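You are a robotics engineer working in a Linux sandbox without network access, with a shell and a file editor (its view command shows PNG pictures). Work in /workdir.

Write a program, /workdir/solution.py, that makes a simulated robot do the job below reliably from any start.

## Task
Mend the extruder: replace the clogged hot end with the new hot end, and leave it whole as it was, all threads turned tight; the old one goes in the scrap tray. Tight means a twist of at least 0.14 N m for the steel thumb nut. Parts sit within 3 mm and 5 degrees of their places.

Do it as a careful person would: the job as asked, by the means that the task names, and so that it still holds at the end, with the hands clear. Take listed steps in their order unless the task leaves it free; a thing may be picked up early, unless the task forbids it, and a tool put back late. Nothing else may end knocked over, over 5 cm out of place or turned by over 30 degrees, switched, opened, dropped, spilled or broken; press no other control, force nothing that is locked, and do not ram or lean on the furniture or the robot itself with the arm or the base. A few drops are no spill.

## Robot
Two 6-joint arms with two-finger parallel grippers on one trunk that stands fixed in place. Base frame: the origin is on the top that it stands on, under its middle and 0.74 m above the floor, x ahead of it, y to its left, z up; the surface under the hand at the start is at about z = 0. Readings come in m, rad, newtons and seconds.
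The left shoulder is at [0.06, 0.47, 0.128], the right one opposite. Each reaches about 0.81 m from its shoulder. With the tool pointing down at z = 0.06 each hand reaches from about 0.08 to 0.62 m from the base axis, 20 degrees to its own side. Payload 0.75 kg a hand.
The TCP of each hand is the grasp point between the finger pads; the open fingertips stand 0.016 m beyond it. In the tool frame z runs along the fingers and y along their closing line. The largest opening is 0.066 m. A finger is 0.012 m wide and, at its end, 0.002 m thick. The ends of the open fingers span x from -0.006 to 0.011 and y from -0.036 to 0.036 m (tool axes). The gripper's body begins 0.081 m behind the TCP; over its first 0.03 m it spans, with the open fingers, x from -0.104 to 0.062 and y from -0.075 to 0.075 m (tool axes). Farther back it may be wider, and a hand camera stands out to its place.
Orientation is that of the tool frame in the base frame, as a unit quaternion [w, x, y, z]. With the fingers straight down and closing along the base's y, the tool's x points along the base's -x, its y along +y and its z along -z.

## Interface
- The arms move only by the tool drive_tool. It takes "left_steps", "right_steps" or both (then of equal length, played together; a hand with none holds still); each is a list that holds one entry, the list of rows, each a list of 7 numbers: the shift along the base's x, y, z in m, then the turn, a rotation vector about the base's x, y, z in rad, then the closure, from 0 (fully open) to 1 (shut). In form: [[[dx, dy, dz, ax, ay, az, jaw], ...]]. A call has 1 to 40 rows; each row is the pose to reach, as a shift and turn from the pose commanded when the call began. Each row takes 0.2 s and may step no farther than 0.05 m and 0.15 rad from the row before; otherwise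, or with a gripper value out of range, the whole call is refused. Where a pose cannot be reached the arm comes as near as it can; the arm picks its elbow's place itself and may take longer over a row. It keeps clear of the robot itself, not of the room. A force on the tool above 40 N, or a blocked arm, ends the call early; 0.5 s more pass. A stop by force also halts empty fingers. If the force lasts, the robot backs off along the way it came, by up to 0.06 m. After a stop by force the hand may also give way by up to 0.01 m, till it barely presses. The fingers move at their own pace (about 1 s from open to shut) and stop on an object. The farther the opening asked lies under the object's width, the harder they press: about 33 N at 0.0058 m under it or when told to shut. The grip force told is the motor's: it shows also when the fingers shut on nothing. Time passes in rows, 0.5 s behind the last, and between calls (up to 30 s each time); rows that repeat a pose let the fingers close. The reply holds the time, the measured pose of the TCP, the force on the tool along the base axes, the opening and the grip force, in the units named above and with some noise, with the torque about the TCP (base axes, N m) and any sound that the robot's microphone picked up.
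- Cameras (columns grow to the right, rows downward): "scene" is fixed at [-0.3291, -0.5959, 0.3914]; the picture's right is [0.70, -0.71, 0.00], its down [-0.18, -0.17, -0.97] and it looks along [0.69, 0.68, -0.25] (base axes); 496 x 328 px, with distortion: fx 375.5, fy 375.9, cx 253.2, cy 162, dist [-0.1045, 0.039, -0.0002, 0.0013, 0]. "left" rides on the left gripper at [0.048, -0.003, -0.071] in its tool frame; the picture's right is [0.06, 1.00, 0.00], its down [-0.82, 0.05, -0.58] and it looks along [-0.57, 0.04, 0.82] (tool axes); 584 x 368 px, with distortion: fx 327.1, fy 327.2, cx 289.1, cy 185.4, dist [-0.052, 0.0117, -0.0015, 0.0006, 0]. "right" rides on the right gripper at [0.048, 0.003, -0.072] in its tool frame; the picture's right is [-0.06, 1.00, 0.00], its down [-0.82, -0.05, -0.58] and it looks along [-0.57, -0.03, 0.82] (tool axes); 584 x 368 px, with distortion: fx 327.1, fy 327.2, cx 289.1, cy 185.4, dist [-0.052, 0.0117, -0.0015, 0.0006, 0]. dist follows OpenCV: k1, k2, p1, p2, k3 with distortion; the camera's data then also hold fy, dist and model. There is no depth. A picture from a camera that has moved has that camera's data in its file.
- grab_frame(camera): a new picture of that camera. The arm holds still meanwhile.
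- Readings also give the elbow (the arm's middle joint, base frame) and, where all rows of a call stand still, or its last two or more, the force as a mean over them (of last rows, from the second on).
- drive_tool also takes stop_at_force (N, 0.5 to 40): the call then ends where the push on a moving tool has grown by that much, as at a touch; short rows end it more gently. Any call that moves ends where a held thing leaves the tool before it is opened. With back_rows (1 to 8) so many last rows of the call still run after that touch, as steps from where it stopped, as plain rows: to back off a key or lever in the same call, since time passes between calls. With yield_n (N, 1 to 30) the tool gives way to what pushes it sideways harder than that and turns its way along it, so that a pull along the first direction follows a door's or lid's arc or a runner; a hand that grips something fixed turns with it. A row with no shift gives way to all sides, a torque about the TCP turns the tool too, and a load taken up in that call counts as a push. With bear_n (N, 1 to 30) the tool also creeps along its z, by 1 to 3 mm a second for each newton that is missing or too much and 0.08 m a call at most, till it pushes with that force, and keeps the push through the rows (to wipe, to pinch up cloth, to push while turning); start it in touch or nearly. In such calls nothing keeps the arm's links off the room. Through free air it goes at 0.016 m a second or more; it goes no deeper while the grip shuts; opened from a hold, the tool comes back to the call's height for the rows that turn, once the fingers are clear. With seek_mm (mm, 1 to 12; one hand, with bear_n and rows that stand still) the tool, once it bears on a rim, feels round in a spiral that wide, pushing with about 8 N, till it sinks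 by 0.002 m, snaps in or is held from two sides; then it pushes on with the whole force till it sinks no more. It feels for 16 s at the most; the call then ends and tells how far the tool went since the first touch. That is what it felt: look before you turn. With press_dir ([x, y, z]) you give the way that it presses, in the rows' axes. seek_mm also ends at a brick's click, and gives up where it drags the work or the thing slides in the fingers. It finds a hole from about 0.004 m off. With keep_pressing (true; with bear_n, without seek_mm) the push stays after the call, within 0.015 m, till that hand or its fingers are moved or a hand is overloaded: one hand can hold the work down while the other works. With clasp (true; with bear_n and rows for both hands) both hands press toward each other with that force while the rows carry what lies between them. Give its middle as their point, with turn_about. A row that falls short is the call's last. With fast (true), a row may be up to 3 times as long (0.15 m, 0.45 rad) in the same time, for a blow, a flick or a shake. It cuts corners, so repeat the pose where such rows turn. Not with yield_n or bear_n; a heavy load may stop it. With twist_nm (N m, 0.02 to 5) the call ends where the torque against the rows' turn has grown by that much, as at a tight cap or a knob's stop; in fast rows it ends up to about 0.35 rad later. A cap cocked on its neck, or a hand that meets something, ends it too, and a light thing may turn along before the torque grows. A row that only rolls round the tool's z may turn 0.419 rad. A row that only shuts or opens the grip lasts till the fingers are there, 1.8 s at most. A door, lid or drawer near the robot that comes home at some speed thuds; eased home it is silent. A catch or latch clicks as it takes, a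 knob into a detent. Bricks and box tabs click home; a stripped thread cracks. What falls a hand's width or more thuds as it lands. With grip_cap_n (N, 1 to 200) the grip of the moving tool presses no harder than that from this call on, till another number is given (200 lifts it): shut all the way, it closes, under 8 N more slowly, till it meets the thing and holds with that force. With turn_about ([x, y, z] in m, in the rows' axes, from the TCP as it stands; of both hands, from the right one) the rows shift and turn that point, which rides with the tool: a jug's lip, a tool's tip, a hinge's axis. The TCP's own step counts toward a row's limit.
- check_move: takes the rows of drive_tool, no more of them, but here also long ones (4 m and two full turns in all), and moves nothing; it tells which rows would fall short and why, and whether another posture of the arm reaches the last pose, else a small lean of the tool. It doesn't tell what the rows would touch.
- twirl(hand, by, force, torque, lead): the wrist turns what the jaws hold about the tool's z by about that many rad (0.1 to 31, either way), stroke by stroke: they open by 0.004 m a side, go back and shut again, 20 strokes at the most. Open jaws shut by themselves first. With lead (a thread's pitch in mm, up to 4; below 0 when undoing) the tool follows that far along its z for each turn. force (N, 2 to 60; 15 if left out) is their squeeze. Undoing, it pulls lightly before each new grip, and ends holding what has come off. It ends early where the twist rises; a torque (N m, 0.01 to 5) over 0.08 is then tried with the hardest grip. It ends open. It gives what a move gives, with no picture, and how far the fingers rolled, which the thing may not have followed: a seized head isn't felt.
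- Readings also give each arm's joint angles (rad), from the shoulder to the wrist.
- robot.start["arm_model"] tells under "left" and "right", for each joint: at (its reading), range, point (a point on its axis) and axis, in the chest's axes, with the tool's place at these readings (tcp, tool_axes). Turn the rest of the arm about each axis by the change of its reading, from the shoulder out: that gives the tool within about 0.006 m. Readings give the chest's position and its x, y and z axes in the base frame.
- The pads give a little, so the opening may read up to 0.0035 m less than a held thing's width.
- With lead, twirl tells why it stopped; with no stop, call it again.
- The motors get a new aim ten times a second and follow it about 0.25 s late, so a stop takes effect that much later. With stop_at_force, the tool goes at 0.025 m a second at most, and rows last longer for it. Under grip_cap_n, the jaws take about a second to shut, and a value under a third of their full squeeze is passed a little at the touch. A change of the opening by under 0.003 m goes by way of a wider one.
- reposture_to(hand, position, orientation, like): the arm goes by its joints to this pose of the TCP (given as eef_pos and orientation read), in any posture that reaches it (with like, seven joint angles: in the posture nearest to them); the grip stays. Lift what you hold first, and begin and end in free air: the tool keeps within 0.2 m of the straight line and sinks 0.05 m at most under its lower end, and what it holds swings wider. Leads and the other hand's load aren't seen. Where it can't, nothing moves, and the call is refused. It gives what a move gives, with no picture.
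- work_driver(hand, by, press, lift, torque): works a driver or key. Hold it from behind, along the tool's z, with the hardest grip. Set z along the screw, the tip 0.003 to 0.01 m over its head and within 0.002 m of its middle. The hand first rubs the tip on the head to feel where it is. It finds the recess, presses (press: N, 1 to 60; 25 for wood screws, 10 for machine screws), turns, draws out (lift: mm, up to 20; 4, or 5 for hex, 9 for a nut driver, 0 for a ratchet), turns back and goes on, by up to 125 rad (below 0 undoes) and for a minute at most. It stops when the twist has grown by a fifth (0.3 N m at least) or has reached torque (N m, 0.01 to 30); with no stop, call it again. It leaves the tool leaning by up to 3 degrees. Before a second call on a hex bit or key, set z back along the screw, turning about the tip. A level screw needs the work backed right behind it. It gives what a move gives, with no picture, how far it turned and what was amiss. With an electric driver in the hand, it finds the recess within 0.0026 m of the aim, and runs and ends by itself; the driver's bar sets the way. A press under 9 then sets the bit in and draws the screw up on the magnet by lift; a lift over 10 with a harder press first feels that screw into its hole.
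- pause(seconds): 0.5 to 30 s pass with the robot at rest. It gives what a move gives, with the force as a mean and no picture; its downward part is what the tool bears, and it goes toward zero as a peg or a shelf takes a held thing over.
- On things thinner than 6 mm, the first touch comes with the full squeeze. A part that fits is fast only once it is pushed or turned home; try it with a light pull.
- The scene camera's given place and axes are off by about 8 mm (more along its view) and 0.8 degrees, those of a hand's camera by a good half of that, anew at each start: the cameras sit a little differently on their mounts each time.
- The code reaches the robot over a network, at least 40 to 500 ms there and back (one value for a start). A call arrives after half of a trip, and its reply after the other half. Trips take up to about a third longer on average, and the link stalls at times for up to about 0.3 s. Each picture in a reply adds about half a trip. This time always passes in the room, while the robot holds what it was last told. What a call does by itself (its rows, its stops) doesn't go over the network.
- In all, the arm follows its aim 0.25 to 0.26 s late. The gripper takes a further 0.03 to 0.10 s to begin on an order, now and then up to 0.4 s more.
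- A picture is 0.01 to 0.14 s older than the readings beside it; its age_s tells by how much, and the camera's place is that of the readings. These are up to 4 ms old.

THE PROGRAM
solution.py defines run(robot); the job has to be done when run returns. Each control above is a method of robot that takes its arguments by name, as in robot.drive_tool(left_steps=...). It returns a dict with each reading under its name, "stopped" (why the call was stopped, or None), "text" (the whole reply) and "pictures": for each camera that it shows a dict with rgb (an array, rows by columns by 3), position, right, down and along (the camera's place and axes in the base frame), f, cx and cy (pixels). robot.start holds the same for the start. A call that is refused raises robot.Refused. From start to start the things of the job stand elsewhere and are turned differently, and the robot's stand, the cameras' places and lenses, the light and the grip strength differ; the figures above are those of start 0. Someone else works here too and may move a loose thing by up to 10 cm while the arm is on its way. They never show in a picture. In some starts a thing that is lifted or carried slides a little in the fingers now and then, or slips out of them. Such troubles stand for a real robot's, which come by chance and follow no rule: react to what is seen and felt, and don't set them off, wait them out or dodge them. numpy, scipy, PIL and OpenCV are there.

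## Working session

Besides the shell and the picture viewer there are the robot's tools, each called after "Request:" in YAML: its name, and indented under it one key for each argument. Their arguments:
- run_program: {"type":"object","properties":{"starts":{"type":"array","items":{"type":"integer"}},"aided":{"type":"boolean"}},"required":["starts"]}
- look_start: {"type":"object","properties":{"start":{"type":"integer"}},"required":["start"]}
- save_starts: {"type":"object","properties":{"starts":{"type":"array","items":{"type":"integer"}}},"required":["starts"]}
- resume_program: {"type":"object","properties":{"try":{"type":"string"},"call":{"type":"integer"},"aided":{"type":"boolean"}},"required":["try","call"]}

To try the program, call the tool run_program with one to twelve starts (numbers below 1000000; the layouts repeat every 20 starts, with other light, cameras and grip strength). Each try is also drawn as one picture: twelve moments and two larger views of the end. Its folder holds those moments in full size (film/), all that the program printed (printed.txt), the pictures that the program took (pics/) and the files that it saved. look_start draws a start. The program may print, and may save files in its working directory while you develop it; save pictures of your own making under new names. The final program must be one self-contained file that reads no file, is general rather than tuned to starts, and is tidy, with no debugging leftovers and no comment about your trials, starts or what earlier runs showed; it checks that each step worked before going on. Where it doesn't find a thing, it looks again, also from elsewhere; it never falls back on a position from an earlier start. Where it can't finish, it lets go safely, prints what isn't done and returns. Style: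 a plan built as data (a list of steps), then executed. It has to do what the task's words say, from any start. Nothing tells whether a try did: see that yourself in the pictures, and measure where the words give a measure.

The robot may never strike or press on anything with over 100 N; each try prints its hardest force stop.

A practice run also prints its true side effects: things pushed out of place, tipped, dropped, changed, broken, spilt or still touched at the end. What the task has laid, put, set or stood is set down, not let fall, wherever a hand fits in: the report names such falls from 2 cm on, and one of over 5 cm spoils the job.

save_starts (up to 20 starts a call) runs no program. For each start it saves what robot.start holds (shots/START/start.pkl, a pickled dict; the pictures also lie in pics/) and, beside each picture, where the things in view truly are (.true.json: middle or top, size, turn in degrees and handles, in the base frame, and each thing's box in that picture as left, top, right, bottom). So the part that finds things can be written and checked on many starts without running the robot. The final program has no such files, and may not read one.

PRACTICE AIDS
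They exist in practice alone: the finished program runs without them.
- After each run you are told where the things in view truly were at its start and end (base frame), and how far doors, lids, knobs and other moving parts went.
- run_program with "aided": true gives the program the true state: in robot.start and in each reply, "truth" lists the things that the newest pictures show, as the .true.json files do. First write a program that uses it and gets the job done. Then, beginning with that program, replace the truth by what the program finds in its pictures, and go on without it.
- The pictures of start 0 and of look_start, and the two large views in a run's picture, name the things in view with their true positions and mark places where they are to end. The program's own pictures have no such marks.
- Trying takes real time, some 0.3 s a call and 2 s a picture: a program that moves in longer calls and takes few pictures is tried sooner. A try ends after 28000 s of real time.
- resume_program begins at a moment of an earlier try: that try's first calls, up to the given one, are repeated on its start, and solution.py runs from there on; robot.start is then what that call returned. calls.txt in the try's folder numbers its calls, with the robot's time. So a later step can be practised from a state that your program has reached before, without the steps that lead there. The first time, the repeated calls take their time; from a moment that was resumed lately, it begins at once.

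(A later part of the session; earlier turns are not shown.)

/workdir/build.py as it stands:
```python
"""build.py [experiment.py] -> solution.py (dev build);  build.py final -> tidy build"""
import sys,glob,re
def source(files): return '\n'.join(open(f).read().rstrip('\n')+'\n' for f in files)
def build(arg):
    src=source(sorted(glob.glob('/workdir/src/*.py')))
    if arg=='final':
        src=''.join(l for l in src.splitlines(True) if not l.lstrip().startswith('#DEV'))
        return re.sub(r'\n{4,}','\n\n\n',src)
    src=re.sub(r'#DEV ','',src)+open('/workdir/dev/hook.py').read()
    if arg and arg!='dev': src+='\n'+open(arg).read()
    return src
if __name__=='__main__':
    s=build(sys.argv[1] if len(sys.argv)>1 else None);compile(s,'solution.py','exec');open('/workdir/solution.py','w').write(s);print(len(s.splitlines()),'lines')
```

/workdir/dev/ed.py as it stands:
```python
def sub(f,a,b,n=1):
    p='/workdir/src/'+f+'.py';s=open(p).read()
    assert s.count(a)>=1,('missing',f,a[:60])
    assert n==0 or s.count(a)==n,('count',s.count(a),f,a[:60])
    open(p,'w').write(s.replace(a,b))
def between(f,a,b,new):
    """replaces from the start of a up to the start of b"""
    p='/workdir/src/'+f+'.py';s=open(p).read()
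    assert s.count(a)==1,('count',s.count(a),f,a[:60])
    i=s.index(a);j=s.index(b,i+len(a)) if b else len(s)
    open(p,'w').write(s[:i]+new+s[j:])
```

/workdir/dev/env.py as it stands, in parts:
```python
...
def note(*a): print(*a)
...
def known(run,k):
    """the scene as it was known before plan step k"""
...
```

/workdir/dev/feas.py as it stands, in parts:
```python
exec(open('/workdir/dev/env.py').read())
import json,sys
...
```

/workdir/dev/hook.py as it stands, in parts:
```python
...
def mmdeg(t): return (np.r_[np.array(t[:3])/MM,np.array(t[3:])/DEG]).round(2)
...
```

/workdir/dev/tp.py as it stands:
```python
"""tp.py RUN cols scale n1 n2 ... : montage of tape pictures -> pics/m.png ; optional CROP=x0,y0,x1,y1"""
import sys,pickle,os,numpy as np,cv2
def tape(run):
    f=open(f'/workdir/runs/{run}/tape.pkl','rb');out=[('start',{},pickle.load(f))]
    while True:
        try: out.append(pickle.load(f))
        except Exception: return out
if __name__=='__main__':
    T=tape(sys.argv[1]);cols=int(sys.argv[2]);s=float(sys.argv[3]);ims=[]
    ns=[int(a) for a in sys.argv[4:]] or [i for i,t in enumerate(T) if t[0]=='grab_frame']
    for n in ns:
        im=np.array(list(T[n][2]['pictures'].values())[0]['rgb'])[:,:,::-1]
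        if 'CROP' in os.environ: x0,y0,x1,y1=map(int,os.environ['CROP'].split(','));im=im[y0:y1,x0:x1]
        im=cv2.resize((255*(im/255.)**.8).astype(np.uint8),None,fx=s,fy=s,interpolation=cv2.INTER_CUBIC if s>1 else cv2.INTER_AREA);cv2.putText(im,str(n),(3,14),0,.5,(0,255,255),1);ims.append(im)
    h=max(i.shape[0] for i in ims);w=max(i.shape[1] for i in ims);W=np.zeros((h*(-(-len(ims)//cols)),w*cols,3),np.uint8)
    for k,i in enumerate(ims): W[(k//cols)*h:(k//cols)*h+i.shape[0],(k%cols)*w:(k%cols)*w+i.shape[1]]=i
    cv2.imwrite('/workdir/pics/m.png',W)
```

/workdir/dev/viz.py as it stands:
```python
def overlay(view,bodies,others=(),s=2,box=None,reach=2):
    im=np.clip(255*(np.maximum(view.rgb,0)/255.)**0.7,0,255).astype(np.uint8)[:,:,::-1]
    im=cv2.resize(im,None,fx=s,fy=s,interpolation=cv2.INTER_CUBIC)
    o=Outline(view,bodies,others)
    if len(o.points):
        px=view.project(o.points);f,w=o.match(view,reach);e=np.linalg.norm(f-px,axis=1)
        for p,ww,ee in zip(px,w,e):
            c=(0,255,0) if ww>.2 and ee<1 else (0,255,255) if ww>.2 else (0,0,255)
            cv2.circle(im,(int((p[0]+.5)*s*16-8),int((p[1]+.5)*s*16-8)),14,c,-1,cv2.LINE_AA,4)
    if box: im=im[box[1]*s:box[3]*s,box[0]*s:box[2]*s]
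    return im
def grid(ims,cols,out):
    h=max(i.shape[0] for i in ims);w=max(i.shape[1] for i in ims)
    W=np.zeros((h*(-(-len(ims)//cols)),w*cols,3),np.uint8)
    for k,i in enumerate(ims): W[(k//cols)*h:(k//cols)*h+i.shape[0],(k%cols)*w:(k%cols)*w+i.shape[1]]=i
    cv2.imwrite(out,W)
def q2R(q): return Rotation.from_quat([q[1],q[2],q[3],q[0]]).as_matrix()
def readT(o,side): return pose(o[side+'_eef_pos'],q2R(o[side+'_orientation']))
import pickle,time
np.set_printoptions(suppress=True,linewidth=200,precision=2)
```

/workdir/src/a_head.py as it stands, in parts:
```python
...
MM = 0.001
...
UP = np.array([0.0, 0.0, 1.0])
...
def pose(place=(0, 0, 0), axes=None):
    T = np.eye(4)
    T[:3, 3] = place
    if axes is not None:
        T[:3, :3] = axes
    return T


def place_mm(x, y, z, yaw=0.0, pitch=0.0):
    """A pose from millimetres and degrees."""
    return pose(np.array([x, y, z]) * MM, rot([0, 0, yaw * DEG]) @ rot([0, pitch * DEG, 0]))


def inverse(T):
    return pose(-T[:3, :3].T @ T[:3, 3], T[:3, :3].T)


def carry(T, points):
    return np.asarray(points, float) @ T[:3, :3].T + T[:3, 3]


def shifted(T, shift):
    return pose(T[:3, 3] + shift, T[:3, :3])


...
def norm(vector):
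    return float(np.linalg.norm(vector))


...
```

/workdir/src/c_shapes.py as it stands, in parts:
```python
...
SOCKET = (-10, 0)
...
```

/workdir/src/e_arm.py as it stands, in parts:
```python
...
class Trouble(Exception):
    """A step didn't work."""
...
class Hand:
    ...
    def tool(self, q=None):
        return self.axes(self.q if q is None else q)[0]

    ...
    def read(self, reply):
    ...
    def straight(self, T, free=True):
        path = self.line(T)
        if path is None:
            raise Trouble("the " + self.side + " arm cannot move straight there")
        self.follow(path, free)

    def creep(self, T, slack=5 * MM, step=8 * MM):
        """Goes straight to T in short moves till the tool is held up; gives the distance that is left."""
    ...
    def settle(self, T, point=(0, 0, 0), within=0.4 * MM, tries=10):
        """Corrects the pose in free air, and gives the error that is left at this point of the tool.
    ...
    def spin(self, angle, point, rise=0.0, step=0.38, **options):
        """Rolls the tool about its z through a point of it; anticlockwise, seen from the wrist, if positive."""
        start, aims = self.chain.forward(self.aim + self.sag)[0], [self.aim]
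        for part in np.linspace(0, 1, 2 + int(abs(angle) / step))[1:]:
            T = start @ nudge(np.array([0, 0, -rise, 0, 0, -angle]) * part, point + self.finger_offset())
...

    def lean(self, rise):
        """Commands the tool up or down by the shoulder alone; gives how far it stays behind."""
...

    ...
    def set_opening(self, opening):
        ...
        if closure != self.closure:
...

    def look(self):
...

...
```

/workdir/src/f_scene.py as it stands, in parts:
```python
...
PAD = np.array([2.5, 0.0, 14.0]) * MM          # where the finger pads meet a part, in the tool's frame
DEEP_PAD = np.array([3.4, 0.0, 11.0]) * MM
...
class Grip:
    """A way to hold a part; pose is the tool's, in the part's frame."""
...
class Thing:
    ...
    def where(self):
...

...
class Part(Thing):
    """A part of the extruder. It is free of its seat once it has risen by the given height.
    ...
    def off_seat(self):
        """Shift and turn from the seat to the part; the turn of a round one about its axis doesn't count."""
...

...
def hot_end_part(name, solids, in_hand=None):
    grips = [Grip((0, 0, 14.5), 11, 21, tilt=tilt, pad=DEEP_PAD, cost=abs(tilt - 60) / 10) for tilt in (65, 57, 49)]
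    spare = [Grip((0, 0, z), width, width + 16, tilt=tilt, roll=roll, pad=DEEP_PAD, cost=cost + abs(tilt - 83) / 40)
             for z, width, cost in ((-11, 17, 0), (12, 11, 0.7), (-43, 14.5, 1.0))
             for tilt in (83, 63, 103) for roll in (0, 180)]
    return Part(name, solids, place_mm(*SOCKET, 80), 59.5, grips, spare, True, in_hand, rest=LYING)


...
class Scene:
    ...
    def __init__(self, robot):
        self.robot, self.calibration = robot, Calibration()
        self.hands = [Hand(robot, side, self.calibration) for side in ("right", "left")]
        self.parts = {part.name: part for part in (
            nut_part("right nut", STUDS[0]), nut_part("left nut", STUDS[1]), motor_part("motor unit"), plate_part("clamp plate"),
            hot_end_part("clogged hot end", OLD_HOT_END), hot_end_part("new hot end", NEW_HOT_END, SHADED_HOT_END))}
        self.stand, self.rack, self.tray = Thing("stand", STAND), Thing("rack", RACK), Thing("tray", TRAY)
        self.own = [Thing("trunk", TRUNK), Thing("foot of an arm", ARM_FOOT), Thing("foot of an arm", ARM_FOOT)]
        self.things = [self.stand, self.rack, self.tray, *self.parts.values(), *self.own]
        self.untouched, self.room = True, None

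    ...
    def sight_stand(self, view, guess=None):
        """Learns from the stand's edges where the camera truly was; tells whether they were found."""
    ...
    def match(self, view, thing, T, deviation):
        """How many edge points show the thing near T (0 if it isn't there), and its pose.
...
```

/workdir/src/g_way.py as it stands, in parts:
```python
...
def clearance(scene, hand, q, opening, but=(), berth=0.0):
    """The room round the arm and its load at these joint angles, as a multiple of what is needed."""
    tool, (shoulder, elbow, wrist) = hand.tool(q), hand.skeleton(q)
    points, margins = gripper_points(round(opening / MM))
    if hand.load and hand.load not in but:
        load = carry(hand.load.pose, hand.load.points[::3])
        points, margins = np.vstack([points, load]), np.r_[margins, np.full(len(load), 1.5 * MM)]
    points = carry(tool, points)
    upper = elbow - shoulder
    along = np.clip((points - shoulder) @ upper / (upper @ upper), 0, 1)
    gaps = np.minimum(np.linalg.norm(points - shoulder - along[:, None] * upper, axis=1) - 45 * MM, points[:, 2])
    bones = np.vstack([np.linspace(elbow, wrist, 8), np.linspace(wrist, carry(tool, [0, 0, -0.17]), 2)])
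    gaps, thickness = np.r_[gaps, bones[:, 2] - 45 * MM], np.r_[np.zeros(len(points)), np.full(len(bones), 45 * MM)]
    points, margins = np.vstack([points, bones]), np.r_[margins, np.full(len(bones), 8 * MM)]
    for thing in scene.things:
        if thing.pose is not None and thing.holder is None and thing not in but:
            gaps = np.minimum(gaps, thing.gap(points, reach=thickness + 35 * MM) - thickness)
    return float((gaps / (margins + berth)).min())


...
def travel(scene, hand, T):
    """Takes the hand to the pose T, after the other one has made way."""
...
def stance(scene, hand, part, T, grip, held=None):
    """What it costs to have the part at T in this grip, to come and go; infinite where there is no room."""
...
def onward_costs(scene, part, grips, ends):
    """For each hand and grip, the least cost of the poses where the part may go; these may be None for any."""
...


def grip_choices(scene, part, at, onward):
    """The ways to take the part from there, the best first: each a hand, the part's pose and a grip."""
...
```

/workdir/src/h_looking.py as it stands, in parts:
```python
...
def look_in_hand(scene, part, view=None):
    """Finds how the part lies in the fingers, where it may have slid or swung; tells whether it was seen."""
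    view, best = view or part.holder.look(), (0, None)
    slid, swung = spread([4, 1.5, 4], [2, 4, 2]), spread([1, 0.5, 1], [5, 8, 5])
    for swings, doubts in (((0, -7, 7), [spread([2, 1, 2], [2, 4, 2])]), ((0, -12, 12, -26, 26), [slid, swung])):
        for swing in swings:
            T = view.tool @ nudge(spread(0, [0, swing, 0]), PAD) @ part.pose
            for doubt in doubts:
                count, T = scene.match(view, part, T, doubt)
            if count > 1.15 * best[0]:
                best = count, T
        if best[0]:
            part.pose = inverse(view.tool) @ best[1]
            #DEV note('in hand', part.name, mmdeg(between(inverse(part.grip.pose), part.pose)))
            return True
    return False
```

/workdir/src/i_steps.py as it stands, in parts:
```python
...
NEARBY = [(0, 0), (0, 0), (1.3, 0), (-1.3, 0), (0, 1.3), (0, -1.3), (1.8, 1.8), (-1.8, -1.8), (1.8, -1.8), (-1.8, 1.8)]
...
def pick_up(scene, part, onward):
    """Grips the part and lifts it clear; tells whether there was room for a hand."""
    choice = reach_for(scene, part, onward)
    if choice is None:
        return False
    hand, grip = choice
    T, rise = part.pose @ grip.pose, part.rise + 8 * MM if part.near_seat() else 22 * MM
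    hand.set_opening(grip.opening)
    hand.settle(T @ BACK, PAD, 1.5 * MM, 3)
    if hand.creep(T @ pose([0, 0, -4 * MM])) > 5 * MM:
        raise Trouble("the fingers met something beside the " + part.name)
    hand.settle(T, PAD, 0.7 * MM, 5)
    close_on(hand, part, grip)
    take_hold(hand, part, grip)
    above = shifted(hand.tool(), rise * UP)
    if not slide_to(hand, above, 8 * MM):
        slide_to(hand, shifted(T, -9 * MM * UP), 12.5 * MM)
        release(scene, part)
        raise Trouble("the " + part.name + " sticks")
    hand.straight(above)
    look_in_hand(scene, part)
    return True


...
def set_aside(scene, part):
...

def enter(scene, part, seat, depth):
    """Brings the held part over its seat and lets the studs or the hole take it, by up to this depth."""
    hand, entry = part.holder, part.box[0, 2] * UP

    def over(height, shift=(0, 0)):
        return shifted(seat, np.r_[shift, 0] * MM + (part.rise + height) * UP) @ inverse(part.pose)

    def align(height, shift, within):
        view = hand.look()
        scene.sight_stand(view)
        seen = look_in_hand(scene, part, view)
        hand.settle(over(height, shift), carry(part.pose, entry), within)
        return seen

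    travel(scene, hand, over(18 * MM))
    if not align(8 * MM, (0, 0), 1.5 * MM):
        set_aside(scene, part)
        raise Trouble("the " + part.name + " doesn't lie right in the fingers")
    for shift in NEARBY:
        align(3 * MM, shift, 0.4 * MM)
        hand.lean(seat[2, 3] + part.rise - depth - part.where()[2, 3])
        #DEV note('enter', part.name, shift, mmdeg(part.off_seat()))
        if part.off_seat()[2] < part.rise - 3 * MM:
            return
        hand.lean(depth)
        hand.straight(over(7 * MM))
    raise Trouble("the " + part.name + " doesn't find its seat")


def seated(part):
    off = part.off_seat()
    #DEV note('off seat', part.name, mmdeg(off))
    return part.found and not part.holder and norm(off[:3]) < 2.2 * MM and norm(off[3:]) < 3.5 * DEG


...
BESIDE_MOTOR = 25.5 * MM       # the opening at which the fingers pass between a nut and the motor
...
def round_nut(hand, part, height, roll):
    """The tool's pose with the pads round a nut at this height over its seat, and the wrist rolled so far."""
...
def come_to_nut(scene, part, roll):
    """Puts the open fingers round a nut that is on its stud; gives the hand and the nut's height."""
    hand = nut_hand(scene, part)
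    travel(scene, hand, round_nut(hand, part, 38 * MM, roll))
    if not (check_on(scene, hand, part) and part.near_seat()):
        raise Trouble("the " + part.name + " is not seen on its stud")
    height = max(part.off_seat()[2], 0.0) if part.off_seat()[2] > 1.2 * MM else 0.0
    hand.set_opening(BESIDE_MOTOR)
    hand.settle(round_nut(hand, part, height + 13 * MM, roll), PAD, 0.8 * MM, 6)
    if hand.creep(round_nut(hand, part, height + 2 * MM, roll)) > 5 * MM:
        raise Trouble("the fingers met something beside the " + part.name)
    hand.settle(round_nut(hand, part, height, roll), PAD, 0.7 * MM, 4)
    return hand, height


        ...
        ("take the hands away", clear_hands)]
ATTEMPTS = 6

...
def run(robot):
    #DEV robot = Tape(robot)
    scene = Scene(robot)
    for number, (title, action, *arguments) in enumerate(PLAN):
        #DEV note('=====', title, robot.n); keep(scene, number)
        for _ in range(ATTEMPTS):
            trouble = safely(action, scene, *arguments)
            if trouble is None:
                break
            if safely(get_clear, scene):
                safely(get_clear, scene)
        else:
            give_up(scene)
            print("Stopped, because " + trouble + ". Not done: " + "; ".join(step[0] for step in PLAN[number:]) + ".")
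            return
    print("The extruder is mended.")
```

```bash
cd /workdir && awk '/===== put on the clamp/,/ #452 /' runs/030_start43/log.txt | grep -v "settle\|creep" | cut -c1-190 | grep -v "^ #.*drive r 4" | head -50; echo; awk '/===== put in the new/,/ #336 /' runs/030_start45/log.txt | grep -v "settle" | cut -c1-190 | head -42
```

```text
===== put on the clamp plate 405
off seat clamp plate [-340.4  -259.63  -78.2     0.15   -0.32   29.83]
best grip clamp plate right [-343.74 -257.54   20.8  -155.46   90.07   -0.19] 2
travel right [-343.95 -257.72   65.8 ] (19, np.float64(0.115))
 #406 884s drive r 23  F [-2.4, 2.0, 1.0] Tz 0.02 w 0.066 0.1  
 #407 pic right
match clamp plate 407 [-0.29  0.44  0.3  -0.01 -0.07 -0.04] sd [0.09 0.14 0.19 0.56 0.73 0.1 ] share 0.82 223 alike 0.87
match clamp plate 407 [-0.06  0.06  0.3   0.12  0.34 -0.07] sd [0.22 0.37 0.18 0.6  0.8  0.1 ] share 0.72 195 alike 0.81
 #422 908s drive r 2  F [1.8, -1.3, -0.6] Tz -0.04 w 0.0535 32.6  
 #429 pic right
match clamp plate 429 [-0.03 -0.52  0.66 -0.56 -0.09 -0.09] sd [0.11 0.03 0.08 0.43 0.1  0.07] share 0.64 212 alike 0.70
match clamp plate 429 [-0.03 -0.52  0.66 -0.53  6.91 -0.12] sd [0.11 0.03 0.08 0.44 0.1  0.07] share 0.64 212 alike 0.70
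match clamp plate 429 [-0.04 -0.52  0.66 -0.58 -7.08 -0.06] sd [0.11 0.03 0.08 0.43 0.1  0.07] share 0.64 212 alike 0.70
in hand clamp plate [-0.39  0.12 -0.69 -0.67 -0.15  0.13]
travel right [ -2.1    2.16 143.8 ] (36, np.float64(0.206))
 #430 929s drive r 39  F [0.9, 2.8, 9.9] Tz 0.04 w 0.0535 32.8  
 #431 pic right
stand right [0. 0. 0. 0. 0. 0.] sd [1.65 1.65 1.64 0.79 0.78 0.76] 0.0 0
match clamp plate 431 [-1.28 -0.89  0.23 -0.38  0.4   0.2 ] sd [0.99 0.4  1.55 1.76 3.44 1.76] share 0.06 21 alike 0.89
match clamp plate 431 [-2.19 -0.85 -0.29 -0.45  1.07  0.21] sd [0.99 0.38 1.62 1.84 3.72 1.91] share 0.06 21 alike 0.90
match clamp plate 431 [-0.32 -0.88  0.61 -0.46 -0.45  0.14] sd [0.99 0.41 1.57 1.73 3.55 1.85] share 0.07 22 alike 0.89
match clamp plate 431 [-1.71 -0.8   0.84 -0.19 -0.12  0.12] sd [1.38 0.52 2.31 1.81 3.1  1.74] share 0.07 22 alike 0.89
match clamp plate 431 [-0.08  0.01 -0.01  0.03 -0.77  0.36] sd [0.7  0.34 0.85 2.49 4.71 3.03] share 0.07 23 alike 0.89
match clamp plate 431 [-3.33 -0.77 -0.18 -0.16  0.33  0.03] sd [1.25 0.45 2.23 1.85 3.67 1.77] share 0.07 22 alike 0.91
match clamp plate 431 [-0.07 -0.06  0.03 -0.04  0.34 -1.17] sd [0.82 0.38 0.89 2.93 5.6  3.87] share 0.07 23 alike 0.91
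match clamp plate 431 [ 2.6   0.77  2.09  0.12 -0.22 -0.15] sd [1.18 0.37 1.79 1.8  2.93 1.88] share 0.06 20 alike 0.88
match clamp plate 431 [ 0.11  0.17  0.02 -0.04 -1.26  0.21] sd [0.6  0.2  0.83 2.31 2.69 2.23] share 0.08 26 alike 0.87
match clamp plate 431 [-5.17 -0.66 -0.83 -0.21  1.06  0.43] sd [1.34 0.44 2.18 1.93 3.65 1.67] share 0.08 23 alike 0.90
match clamp plate 431 [ 0.29  0.28 -0.11  6.3  -9.63 -9.51] sd [0.56 0.25 0.85 1.95 5.8  2.15] share 0.26 57 alike 0.88
match clamp plate 431 [ 2.97  0.1   1.08 -0.16 -1.71 -0.13] sd [0.99 0.39 1.48 1.7  1.43 1.38] share 0.08 26 alike 0.85
match clamp plate 431 [-0.02  0.05 -0.02 -0.29 -0.93 -0.44] sd [0.59 0.3  0.77 2.16 1.52 1.46] share 0.08 24 alike 0.86
 #432 935s drive r 5  F [-0.1, 4.4, 6.6] Tz -0.05 w 0.0535 33.4  
travel right [-161.16 -158.18   36.3 ] (23, np.float64(0.172))
 #438 950s drive r 26  F [-1.5, 1.4, 0.2] Tz -0.07 w 0.0535 32.8  
 #439 pic right
match clamp plate 439 [-2.09  0.02 -1.14 -0.42 -5.3   3.78] sd [0.53 0.14 0.37 1.41 1.7  0.51] share 0.33 111 alike 0.66
match clamp plate 439 [-3.83 -0.12 -1.27 -0.28 -9.89  0.06] sd [0.15 0.04 0.1  0.71 0.19 0.23] share 0.56 175 alike 0.63
match clamp plate 439 [-1.03  0.03 -0.78  0.21 -6.87  5.46] sd [0.69 0.16 0.43 1.52 2.64 0.81] share 0.34 111 alike 0.71
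in hand clamp plate [ -5.45   0.02  -2.27  -0.96 -17.04   0.1 ]
 #440 953s drive r 6  F [0.5, -0.3, -3.8] Tz -0.05 w 0.0535 32.7  
set down clamp plate height -0.1
 #444 959s drive r 1  F [0.3, 1.0, -1.8] Tz 0.04 w 0.0535 33.1  
 #445 960s drive r 2  F [-0.5, -0.2, -1.1] Tz -0.01 w 0.066 0.0  
 #446 962s drive r 9  F [0.8, -3.1, 0.3] Tz -0.01 w 0.066 0.0  
 #447 pic right
match clamp plate 447 [-1.62 -0.69  0.74  0.51  0.16 -0.03] sd [0.08 0.12 0.18 0.44 0.63 0.08] share 0.92 260 alike 0.94
match clamp plate 447 [-1.68 -0.57  0.75  0.36  0.09 -0.04] sd [0.13 0.21 0.18 0.5  0.69 0.08] share 0.80 227 alike 0.85
TROUBLE put_on the clamp plate doesn't lie right in the fingers
 #448 964s drive r 1  F [1.4, -2.6, -0.7] Tz 0.0 w 0.066 0.0  
off seat clamp plate [-159.86 -159.72  -79.1     0.51    0.24   30.44]

===== put in the new hot end 308
off seat new hot end [ 97.59 -25.29 -65.99   0.56 -56.81   0.  ]
best grip new hot end left [ 99.16 -25.19  24.08 177.07   0.87 -31.93] 25
travel left [114.88 -25.06  66.24] (16, np.float64(0.166))
 #309 746s drive l 19  F [-1.5, 2.1, -1.0] Tz 0.03 w 0.066 0.0  
 #310 pic left
match new hot end 310 [-0.22 -0.33 -1.03 -0.09 -0.28  0.  ] sd [0.75 0.11 0.78 1.93 0.75 0.38] share 0.56 76 alike 0.83
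 #311 748s drive l 2  F [-1.0, 0.1, -0.7] Tz -0.01 w 0.033 0.1  
 #312 750s drive l 5  F [0.5, 1.3, -1.6] Tz -0.02 w 0.033 0.1  
 #313 752s drive l 4  F [2.5, -3.4, -1.8] Tz -0.02 w 0.033 0.1  
 #314 753s drive l 4  F [-0.4, 1.3, -2.1] Tz 0.03 w 0.033 0.1  
   creep [ 0.67  0.52 -0.77  0.31 -0.25 -0.07]
 #315 755s drive l 4  F [1.8, -3.1, -1.5] Tz 0.0 w 0.033 0.0  
   creep [ 0.73  0.45 -1.66  0.18 -0.13 -0.06]
 #316 756s drive l 4  F [-0.3, -0.3, -1.4] Tz 0.0 w 0.033 0.1  
   creep [ 0.99  0.57 -2.05  0.44 -0.02  0.22]
 #317 758s drive l 4  F [-2.2, 2.5, -1.5] Tz 0.07 w 0.033 0.1  
   creep [ 0.04  0.51 -4.14  0.5   0.11  0.08]
 #318 760s drive l 4  F [2.3, -4.1, 0.4] Tz -0.02 w 0.033 0.0  
   creep [-0.18  1.13 -4.81  0.67  0.11 -0.2 ]
 #319 761s drive l 4  F [-3.0, 5.2, -1.1] Tz 0.05 w 0.033 0.0  
   creep [-0.43  1.25 -5.5   0.47 -0.    0.16]
TROUBLE put_on the fingers met something beside the new hot end
 #320 762s drive l 1  F [0.2, -0.6, -2.2] Tz 0.05 w 0.033 0.0  
 #321 765s drive l 9  F [1.2, -2.4, -0.8] Tz 0.04 w 0.033 0.1  
off seat new hot end [ 97.36 -25.62 -67.11   0.55 -56.85   0.  ]
best grip new hot end left [ 98.87 -25.5   23.01 177.06   0.85 -31.49] 24
travel left [114.39 -25.3   65.25] (1, np.float64(0.065))
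 #322 771s drive l 4  F [-3.8, 6.0, -2.1] Tz 0.06 w 0.033 0.1  
 #323 773s drive l 2  F [-1.0, 0.7, -0.9] Tz 0.08 w 0.066 0.1  
 #324 pic left
match new hot end 324 [-0.17  0.32 -0.46 -0.02  0.31  0.02] sd [0.62 0.12 0.77 1.94 0.75 0.44] share 0.56 69 alike 0.84
 #325 775s drive l 2  F [1.0, -0.1, -0.4] Tz 0.01 w 0.033 0.0  
 #326 777s drive l 4  F [-3.6, 5.5, 0.6] Tz 0.03 w 0.033 0.1  
 #327 778s drive l 4  F [-3.2, 5.8, -1.0] Tz 0.05 w 0.033 0.0  
   creep [ 0.66  0.77  0.12  0.03 -0.06  0.  ]
 #328 780s drive l 4  F [-2.9, 3.0, -0.2] Tz 0.05 w 0.033 0.1  
   creep [ 0.72  0.63  0.54  0.06 -0.13  0.  ]
 #329 782s drive l 4  F [-2.9, 4.3, -0.9] Tz 0.03 w 0.033 0.0  
   creep [ 0.78  0.49  0.15 -0.04 -0.19 -0.09]
 #330 783s drive l 4  F [-2.0, 4.3, -1.0] Tz 0.09 w 0.033 0.1  
   creep [ 0.43  0.66  0.06  0.1  -0.14 -0.11]
```

```bash
cd /workdir && python dev/tp.py 030_start43 3 0.8 429 431 439; awk '/ #429 /,/ #440 /' runs/030_start43/log.txt | grep -v match | cut -c1-150
```

```text
 #429 pic right
in hand clamp plate [-0.39  0.12 -0.69 -0.67 -0.15  0.13]
travel right [ -2.1    2.16 143.8 ] (36, np.float64(0.206))
 #430 929s drive r 39  F [0.9, 2.8, 9.9] Tz 0.04 w 0.0535 32.8  
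 #431 pic right
stand right [0. 0. 0. 0. 0. 0.] sd [1.65 1.65 1.64 0.79 0.78 0.76] 0.0 0
   settle [ -0.2   -0.27 -14.68  -0.57  -0.18   0.09]
 #432 935s drive r 5  F [-0.1, 4.4, 6.6] Tz -0.05 w 0.0535 33.4  
   settle [ 0.49 -2.56  0.76 -0.26 -0.19  0.2 ]
 #433 937s drive r 4  F [-0.7, 4.7, 1.0] Tz -0.05 w 0.0535 33.1  
   settle [ 0.87 -2.46  0.76 -0.25 -0.19 -0.29]
 #434 938s drive r 4  F [0.1, 6.6, 0.1] Tz 0.02 w 0.0535 32.9  
   settle [ 1.49 -2.57  0.73 -0.18  0.05 -0.7 ]
 #435 940s drive r 4  F [-0.8, 6.2, -0.4] Tz 0.1 w 0.0535 33.4  
   settle [ 1.75 -1.31 -1.09 -0.26  0.13 -0.77]
 #436 941s drive r 4  F [-0.7, 12.0, 4.2] Tz 0.07 w 0.0535 32.9  
   settle [ 1.29 -1.23 -1.33 -0.29  0.45 -0.13]
 #437 943s drive r 4  F [-1.6, 9.1, 1.3] Tz 0.05 w 0.0535 33.0  
   settle [ 1.13 -0.69 -1.54 -0.13  0.62 -0.13]
travel right [-161.16 -158.18   36.3 ] (23, np.float64(0.172))
 #438 950s drive r 26  F [-1.5, 1.4, 0.2] Tz -0.07 w 0.0535 32.8  
 #439 pic right
in hand clamp plate [ -5.45   0.02  -2.27  -0.96 -17.04   0.1 ]
   settle [ -4.94   3.78  -9.85 -12.9   -7.38   0.84]
 #440 953s drive r 6  F [0.5, -0.3, -3.8] Tz -0.05 w 0.0535 32.7  
```

View /workdir/pics/m.png

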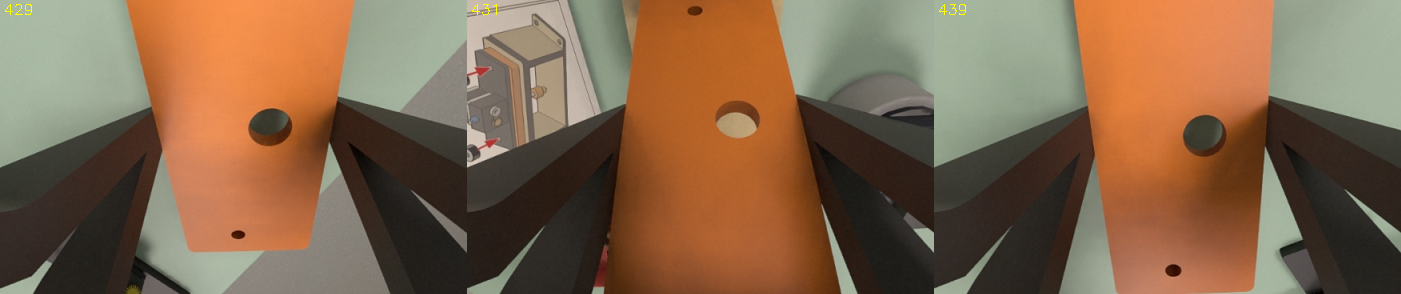

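```bash
cd /workdir && cat > /tmp/e.py <<'E'
import sys;sys.path.insert(0,'dev')
from ed import *
sub('i_steps','''    hand.set_opening(BESIDE_MOTOR)
    hand.spin(hand.aim[5] - roll, PAD)''','''    hand.set_opening(BESIDE_MOTOR)
    if norm((carry(hand.tool(), PAD) - part.seat[:3, 3])[:2]) > 1.8 * MM:
        hand.settle(round_nut(hand, part, height + 2 * MM, hand.q[5]), PAD, MM, 3)
    hand.spin(hand.aim[5] - roll, PAD)''')
between('f_scene','    spare = [Grip((0, 0, z), width, width + 16','    return Part(name, solids, place_mm(*SOCKET','''    spare = [Grip((0, 0, z), width, width + 11, yaw, tilt, roll, (PAD + DEEP_PAD) / 2, cost + abs(tilt - 83) / 40)
             for z, width, cost in ((-12, 17, 0), (12.5, 11, 0.7), (-43, 14.5, 1.0))
             for yaw in (0, 7.5) for tilt in (83, 63, 103) for roll in (0, 180)]
''')
sub('g_way','return float((gaps / (margins + berth)).min())','return float((gaps / (scene.caution * margins + berth)).min())')
sub('f_scene','self.untouched, self.room = True, None','self.untouched, self.room, self.caution = True, None, 1.0')
sub('i_steps','ATTEMPTS = 6','CAUTION = (1, 1, 0.7, 0.7, 0.5, 0.5, 0.35)     # the share of its usual margins that the hand keeps in each attempt at a step')
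sub('i_steps','for _ in range(ATTEMPTS):','for scene.caution in CAUTION:')
sub('h_looking','(0, -12, 12, -26, 26)','(0, -12, 12, -26, 26, -40, 40, -54, 54)')
sub('i_steps','''    if hand.creep(T @ pose([0, 0, -4 * MM])) > 5 * MM:''','''    if hand.creep(T @ pose([0, 0, -4 * MM]), 6 * MM) > 7 * MM:''')
between('i_steps','def enter(scene, part, seat, depth):','def seated(part):','''def enter(scene, part, seat, depth):
    """Brings the held part over its seat and lets the studs or the hole take it, by up to this depth."""
    hand, entry = part.holder, part.box[0, 2] * UP
    arms = carry(part.pose, part.points) - PAD
    dip = np.linalg.norm(arms[:, ::2], axis=1).max() - (carry(part.pose, entry) - PAD) @ part.pose[:3, 2] * -1

    def over(height, shift=(0, 0)):
        return shifted(seat, np.r_[shift, 0] * MM + (part.rise + height) * UP) @ inverse(part.pose)

    def look_again():
        view = hand.look()
        scene.sight_stand(view)
        if not (look_in_hand(scene, part, view) and stance(scene, hand, part, seat, part.grip, part.pose) < np.inf):
            set_aside(scene, part)
            raise Trouble("the " + part.name + " doesn't lie right in the fingers")

    travel(scene, hand, over(16 * MM + 0.7 * dip))
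    look_again()
    hand.settle(over(8 * MM), carry(part.pose, entry), 1.5 * MM)
    for shift in NEARBY:
        look_again()
        hand.settle(over(3 * MM, shift), carry(part.pose, entry), 0.4 * MM)
        hand.lean(seat[2, 3] + part.rise - depth - part.where()[2, 3])
        #DEV note('enter', part.name, shift, mmdeg(part.off_seat()))
        if part.off_seat()[2] < part.rise - 3 * MM:
            return
        hand.lean(depth)
        hand.straight(over(7 * MM))
    raise Trouble("the " + part.name + " doesn't find its seat")


''')
E
python /tmp/e.py; cat > /tmp/a.py <<'E'
exec(open('dev/env.py').read())
sc=known('030_start42',9)
for part in sc.parts.values():
  for g in part.grips[:2]:
    P=inverse(g.pose);arms=carry(P,part.points)-PAD
    print(part.name,round((np.linalg.norm(arms[:,::2],axis=1).max()+(arms@P[:3,2]).min())/MM,1))
part=sc.parts['new hot end']
for sc.caution in (1,.7,.5):
    t=time.time();c=grip_choices(sc,part,part.pose,onward_costs(sc,part,part.spare_grips,None));print(sc.caution,len(c),[(h.side,part.spare_grips.index(g),round((T@g.pose)[2,2],2)) for h,T,g in c[:3]],time.time()-t)
E
OMP_NUM_THREADS=1 python /tmp/a.py
```

```text
right nut 8.8
left nut 8.8
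motor unit 16.4
motor unit 16.4
clamp plate 59.4
clamp plate 59.4
clogged hot end 0.1
clogged hot end 0.1
new hot end 0.1
new hot end 0.1
1 0 [] 4.8380115032196045
0.7 1 [('right', 24, np.float64(-0.97))] 5.212068319320679
0.5 5 [('right', 19, np.float64(-0.99)), ('right', 18, np.float64(-0.99)), ('right', 24, np.float64(-0.97))] 5.401880741119385
```

```bash
cd /workdir && cat > /tmp/a.py <<'E'
import re,glob,collections,numpy as np
np.set_printoptions(suppress=True,precision=1,linewidth=200)
D=collections.defaultdict(list)
for f in sorted(glob.glob('runs/030*/log.txt')+glob.glob('runs/019*/log.txt')):
    for l in open(f):
        m=re.match(r'in hand (.*) \[(.*)\]',l)
        if m: D[m[1].replace('right ','').replace('left ','')].append([float(x) for x in m[2].split()])
for k,v in D.items():
    v=np.array(v);print(k,len(v),'mean',v.mean(0),'sd',v.std(0),'max',np.abs(v).max(0),'swing',np.sort(np.abs(v[:,4]))[-6:])
E
python /tmp/a.py; grep -h "^enter\|^sticks\|^off seat.*\[ *-\?[0-3]\.[0-9]* *-\?[0-3]\.[0-9]* *-\?[0-3]\.[0-9]* " runs/030*/log.txt | cut -c1-90 | awk '{printf "%s%s", $0, (NR%2? "   |  ":"\n")}'
```

```text
nut 103 mean [ 0.1  0.   0.1 -0.   0.   0. ] sd [0.9 0.1 0.8 0.3 1.2 0.2] max [1.6 0.3 1.8 0.8 4.5 0.6] swing [2.5 2.6 2.7 2.9 4.1 4.5]
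motor unit 54 mean [ 0.2  0.   0.2  0.   0.1 -0. ] sd [1.4 0.2 1.1 0.2 0.9 0.3] max [3.4 0.8 4.1 0.6 3.8 0.6] swing [1.6 2.  2.  2.2 2.8 3.8]
clamp plate 57 mean [-0.   0.   0.6  0.  -0.4 -0. ] sd [1.3 0.  1.1 0.3 3.1 0.2] max [ 5.5  0.1  3.5  1.  17.   0.3] swing [ 1.6  2.   2.4  3.2 14.7 17. ]
clogged hot end 9 mean [-0.8  0.1  0.4  0.  -0.4 -0.3] sd [1.8 0.2 0.9 0.3 2.4 0.4] max [3.7 0.6 2.2 0.7 5.9 1. ] swing [0.9 1.4 1.5 2.  2.6 5.9]
new hot end 58 mean [-1.  -0.1 -0.   0.  -0.3  0.2] sd [1.2 0.2 1.1 0.3 1.1 0.3] max [3.8 1.1 3.  1.  4.  1. ] swing [1.5 1.5 1.5 3.8 3.9 4. ]
enter new hot end (0, 0) [-0.27 -0.29 49.91 -1.76  0.25  0.  ]   |  off seat new hot end [-0.07  0.37 -0.1  -0.36  0.21  0.  ]
enter clamp plate (0, 0) [-0.56  0.08 19.91 -0.95  0.61 -0.04]   |  off seat clamp plate [ 0.3   0.62  0.67  0.55 -0.22 -0.22]
enter motor unit (0, 0) [ 0.85 -0.12 10.32 -0.97  0.34 -0.12]   |  off seat motor unit [-0.08  0.01  0.19 -0.1  -0.08  0.1 ]
enter right nut (0, 0) [ 0.39  0.54  4.03 -0.38  0.79  0.  ]   |  off seat right nut [ 0.15 -0.01  0.59 -0.    0.12  0.  ]
enter left nut (0, 0) [ 0.31  0.27  3.81 -0.62  0.47  0.  ]   |  off seat left nut [ 0.14  0.02 -0.18 -0.04  0.1   0.  ]
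enter new hot end (0, 0) [ 0.12  0.04 51.82 -1.11 -0.11  0.  ]   |  off seat new hot end [-0.13  0.14 -0.05 -0.13 -0.1   0.  ]
enter clamp plate (0, 0) [-0.03 -1.28 26.08  0.3   0.46 -0.03]   |  enter clamp plate (0, 0) [-0.24  0.41 25.88  0.4   0.17  0.13]
enter clamp plate (1.3, 0) [ 1.15 -0.08 26.2   0.64  0.03 -0.14]   |  enter clamp plate (-1.3, 0) [-1.82  0.19 21.32  0.96 -0.07  0.03]
off seat clamp plate [ 0.63 -0.16  0.27  0.08 -0.28 -0.08]   |  enter motor unit (0, 0) [-0.39  0.56  8.97  0.83  0.2  -0.14]
off seat motor unit [ 0.06  0.68  0.35  0.16  0.04 -0.  ]   |  enter right nut (0, 0) [ 0.51 -0.21  3.35 -0.78 -0.01  0.  ]
off seat right nut [ 0.23 -0.23 -0.39  0.06  0.07 -0.  ]   |  enter left nut (0, 0) [ 0.41 -0.94  7.51  0.25 -0.08  0.  ]
enter left nut (0, 0) [-0.09  0.36  7.63  0.73  0.14 -0.  ]   |  enter left nut (1.3, 0) [ 1.18 -0.64  7.88  0.79  0.35 -0.  ]
enter left nut (-1.3, 0) [-1.29 -0.26  7.92  0.69  0.33 -0.  ]   |  enter left nut (0, 1.3) [-0.29  1.4   7.89  0.67 -0.06  0.  ]
enter left nut (0, -1.3) [-0.33 -1.16  7.98  0.45  0.03 -0.  ]   |  enter left nut (1.8, 1.8) [ 0.86  2.07  5.03  0.97  0.5  -0.  ]
off seat left nut [-0.03  0.1  -0.18 -0.07 -0.03  0.  ]   |  enter new hot end (0, 0) [-0.39  0.89 47.8  -2.   -0.53  0.  ]
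off seat new hot end [-0.25  0.53 -0.15 -0.42 -0.05  0.  ]   |  enter clamp plate (0, 0) [-1.15  0.34 25.44 -0.93  0.26  0.1 ]
enter clamp plate (0, 0) [ 0.2  -0.34 21.39 -0.84  0.42 -0.1 ]   |  off seat clamp plate [ 0.18  0.38  0.24  0.32  0.03 -0.04]
enter motor unit (0, 0) [ 0.16  0.28  7.96 -1.15  0.36 -0.03]   |  off seat motor unit [-0.01  0.01 -0.16  0.17  0.37 -0.21]
enter right nut (0, 0) [ 0.03  0.79  3.86 -1.03  0.22  0.  ]   |  off seat right nut [ 0.09 -0.23 -0.43  0.07  0.03 -0.  ]
enter left nut (0, 0) [ 0.41  0.82  4.41 -0.59 -0.02  0.  ]   |  off seat left nut [ 0.17 -0.34 -0.41  0.07  0.01 -0.  ]
enter new hot end (0, 0) [-0.17 -0.29 52.16  1.04  0.36 -0.  ]   |  off seat new hot end [ 0.17 -0.61 -0.39  0.45  0.18 -0.  ]
enter clamp plate (0, 0) [ 0.07 -0.51 25.88  0.7   0.33  0.08]   |  enter clamp plate (0, 0) [ 0.34 -0.34 25.92  0.56  0.02  0.24]
enter clamp plate (1.3, 0) [ 0.62 -0.41 25.89  0.57  0.2   0.07]   |  enter clamp plate (-1.3, 0) [-1.63  1.07 19.68  1.58  0.56 -0.17]
off seat clamp plate [ 0.38 -0.34  0.37 -0.28  0.04  0.01]   |  enter motor unit (0, 0) [-0.36  0.32  7.36  1.7   0.28 -0.13]
off seat motor unit [-0.09  0.05 -0.3   0.03  0.18  0.07]   |  enter right nut (0, 0) [-0.17 -0.25  8.29  0.55 -0.03  0.  ]
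enter right nut (0, 0) [ 1.35  0.93  5.33  1.09  0.03 -0.  ]   |  off seat right nut [ 0.33  0.16  0.13 -0.09  0.26  0.  ]
enter left nut (0, 0) [ 1.08  0.5   5.15  0.72  0.12 -0.  ]   |  off seat left nut [ 0.39 -0.09 -0.54 -0.13  0.17  0.  ]
enter new hot end (0, 0) [ 0.55  0.1  52.1  -1.69 -0.12  0.  ]   |  off seat new hot end [ 0.1  -0.12  0.76  0.04  0.07 -0.  ]
enter clamp plate (0, 0) [-0.46 -0.22 19.87 -0.89  0.73 -0.06]   |  off seat clamp plate [ 0.55  0.11  0.34 -0.27 -0.25 -0.02]
enter motor unit (0, 0) [ 0.44  1.23 13.89 -0.29  0.28  0.27]   |  enter motor unit (0, 0) [ 0.45  0.21 14.42 -0.31  0.42  0.12]
enter motor unit (1.3, 0) [ 0.64 -0.68 13.92 -0.73  0.31  0.32]   |  enter motor unit (-1.3, 0) [-0.5   0.73 14.01 -0.26  0.2  -0.14]
enter motor unit (0, 1.3) [ 0.23  1.6  14.46 -0.58 -0.23  0.17]   |  enter motor unit (0, -1.3) [-0.55 -1.59  8.73 -1.43  0.37 -0.17]
off seat motor unit [ 0.52  0.37  0.04  0.01 -0.03 -0.02]   |  enter right nut (0, 0) [ 0.38  0.61  6.88 -0.46  0.37  0.  ]
enter right nut (0, 0) [ 0.45 -0.59  7.34 -0.61  0.29  0.  ]   |  enter right nut (1.3, 0) [ 1.65 -0.01  7.57 -0.77  0.35  0.  ]
enter right nut (-1.3, 0) [-1.37 -0.06  7.39 -0.82  0.41  0.  ]   |  enter right nut (0, 1.3) [ 0.29  1.7   7.44 -0.61  0.26  0.  ]
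enter right nut (0, -1.3) [-0.52 -2.19  4.71 -1.27  0.66  0.  ]   |  off seat right nut [-0.01 -0.12 -0.34  0.05 -0.    0.  ]
enter left nut (0, 0) [ 0.32  0.04  7.88 -0.74  0.24  0.  ]   |  enter left nut (0, 0) [-0.46  0.42  7.87 -0.64  0.34  0.  ]
enter left nut (1.3, 0) [ 0.86 -0.44  7.48 -0.53  0.47  0.  ]   |  enter left nut (-1.3, 0) [-1.16  0.83  7.83 -0.06  0.24  0.  ]
enter left nut (0, 1.3) [-0.72 -0.08  7.7  -0.78  0.46  0.  ]   |  enter left nut (0, -1.3) [-0.23 -2.04  4.35 -1.04  0.43  0.  ]
off seat left nut [-0.1  -0.11 -0.47  0.05 -0.05  0.  ]   |  
```

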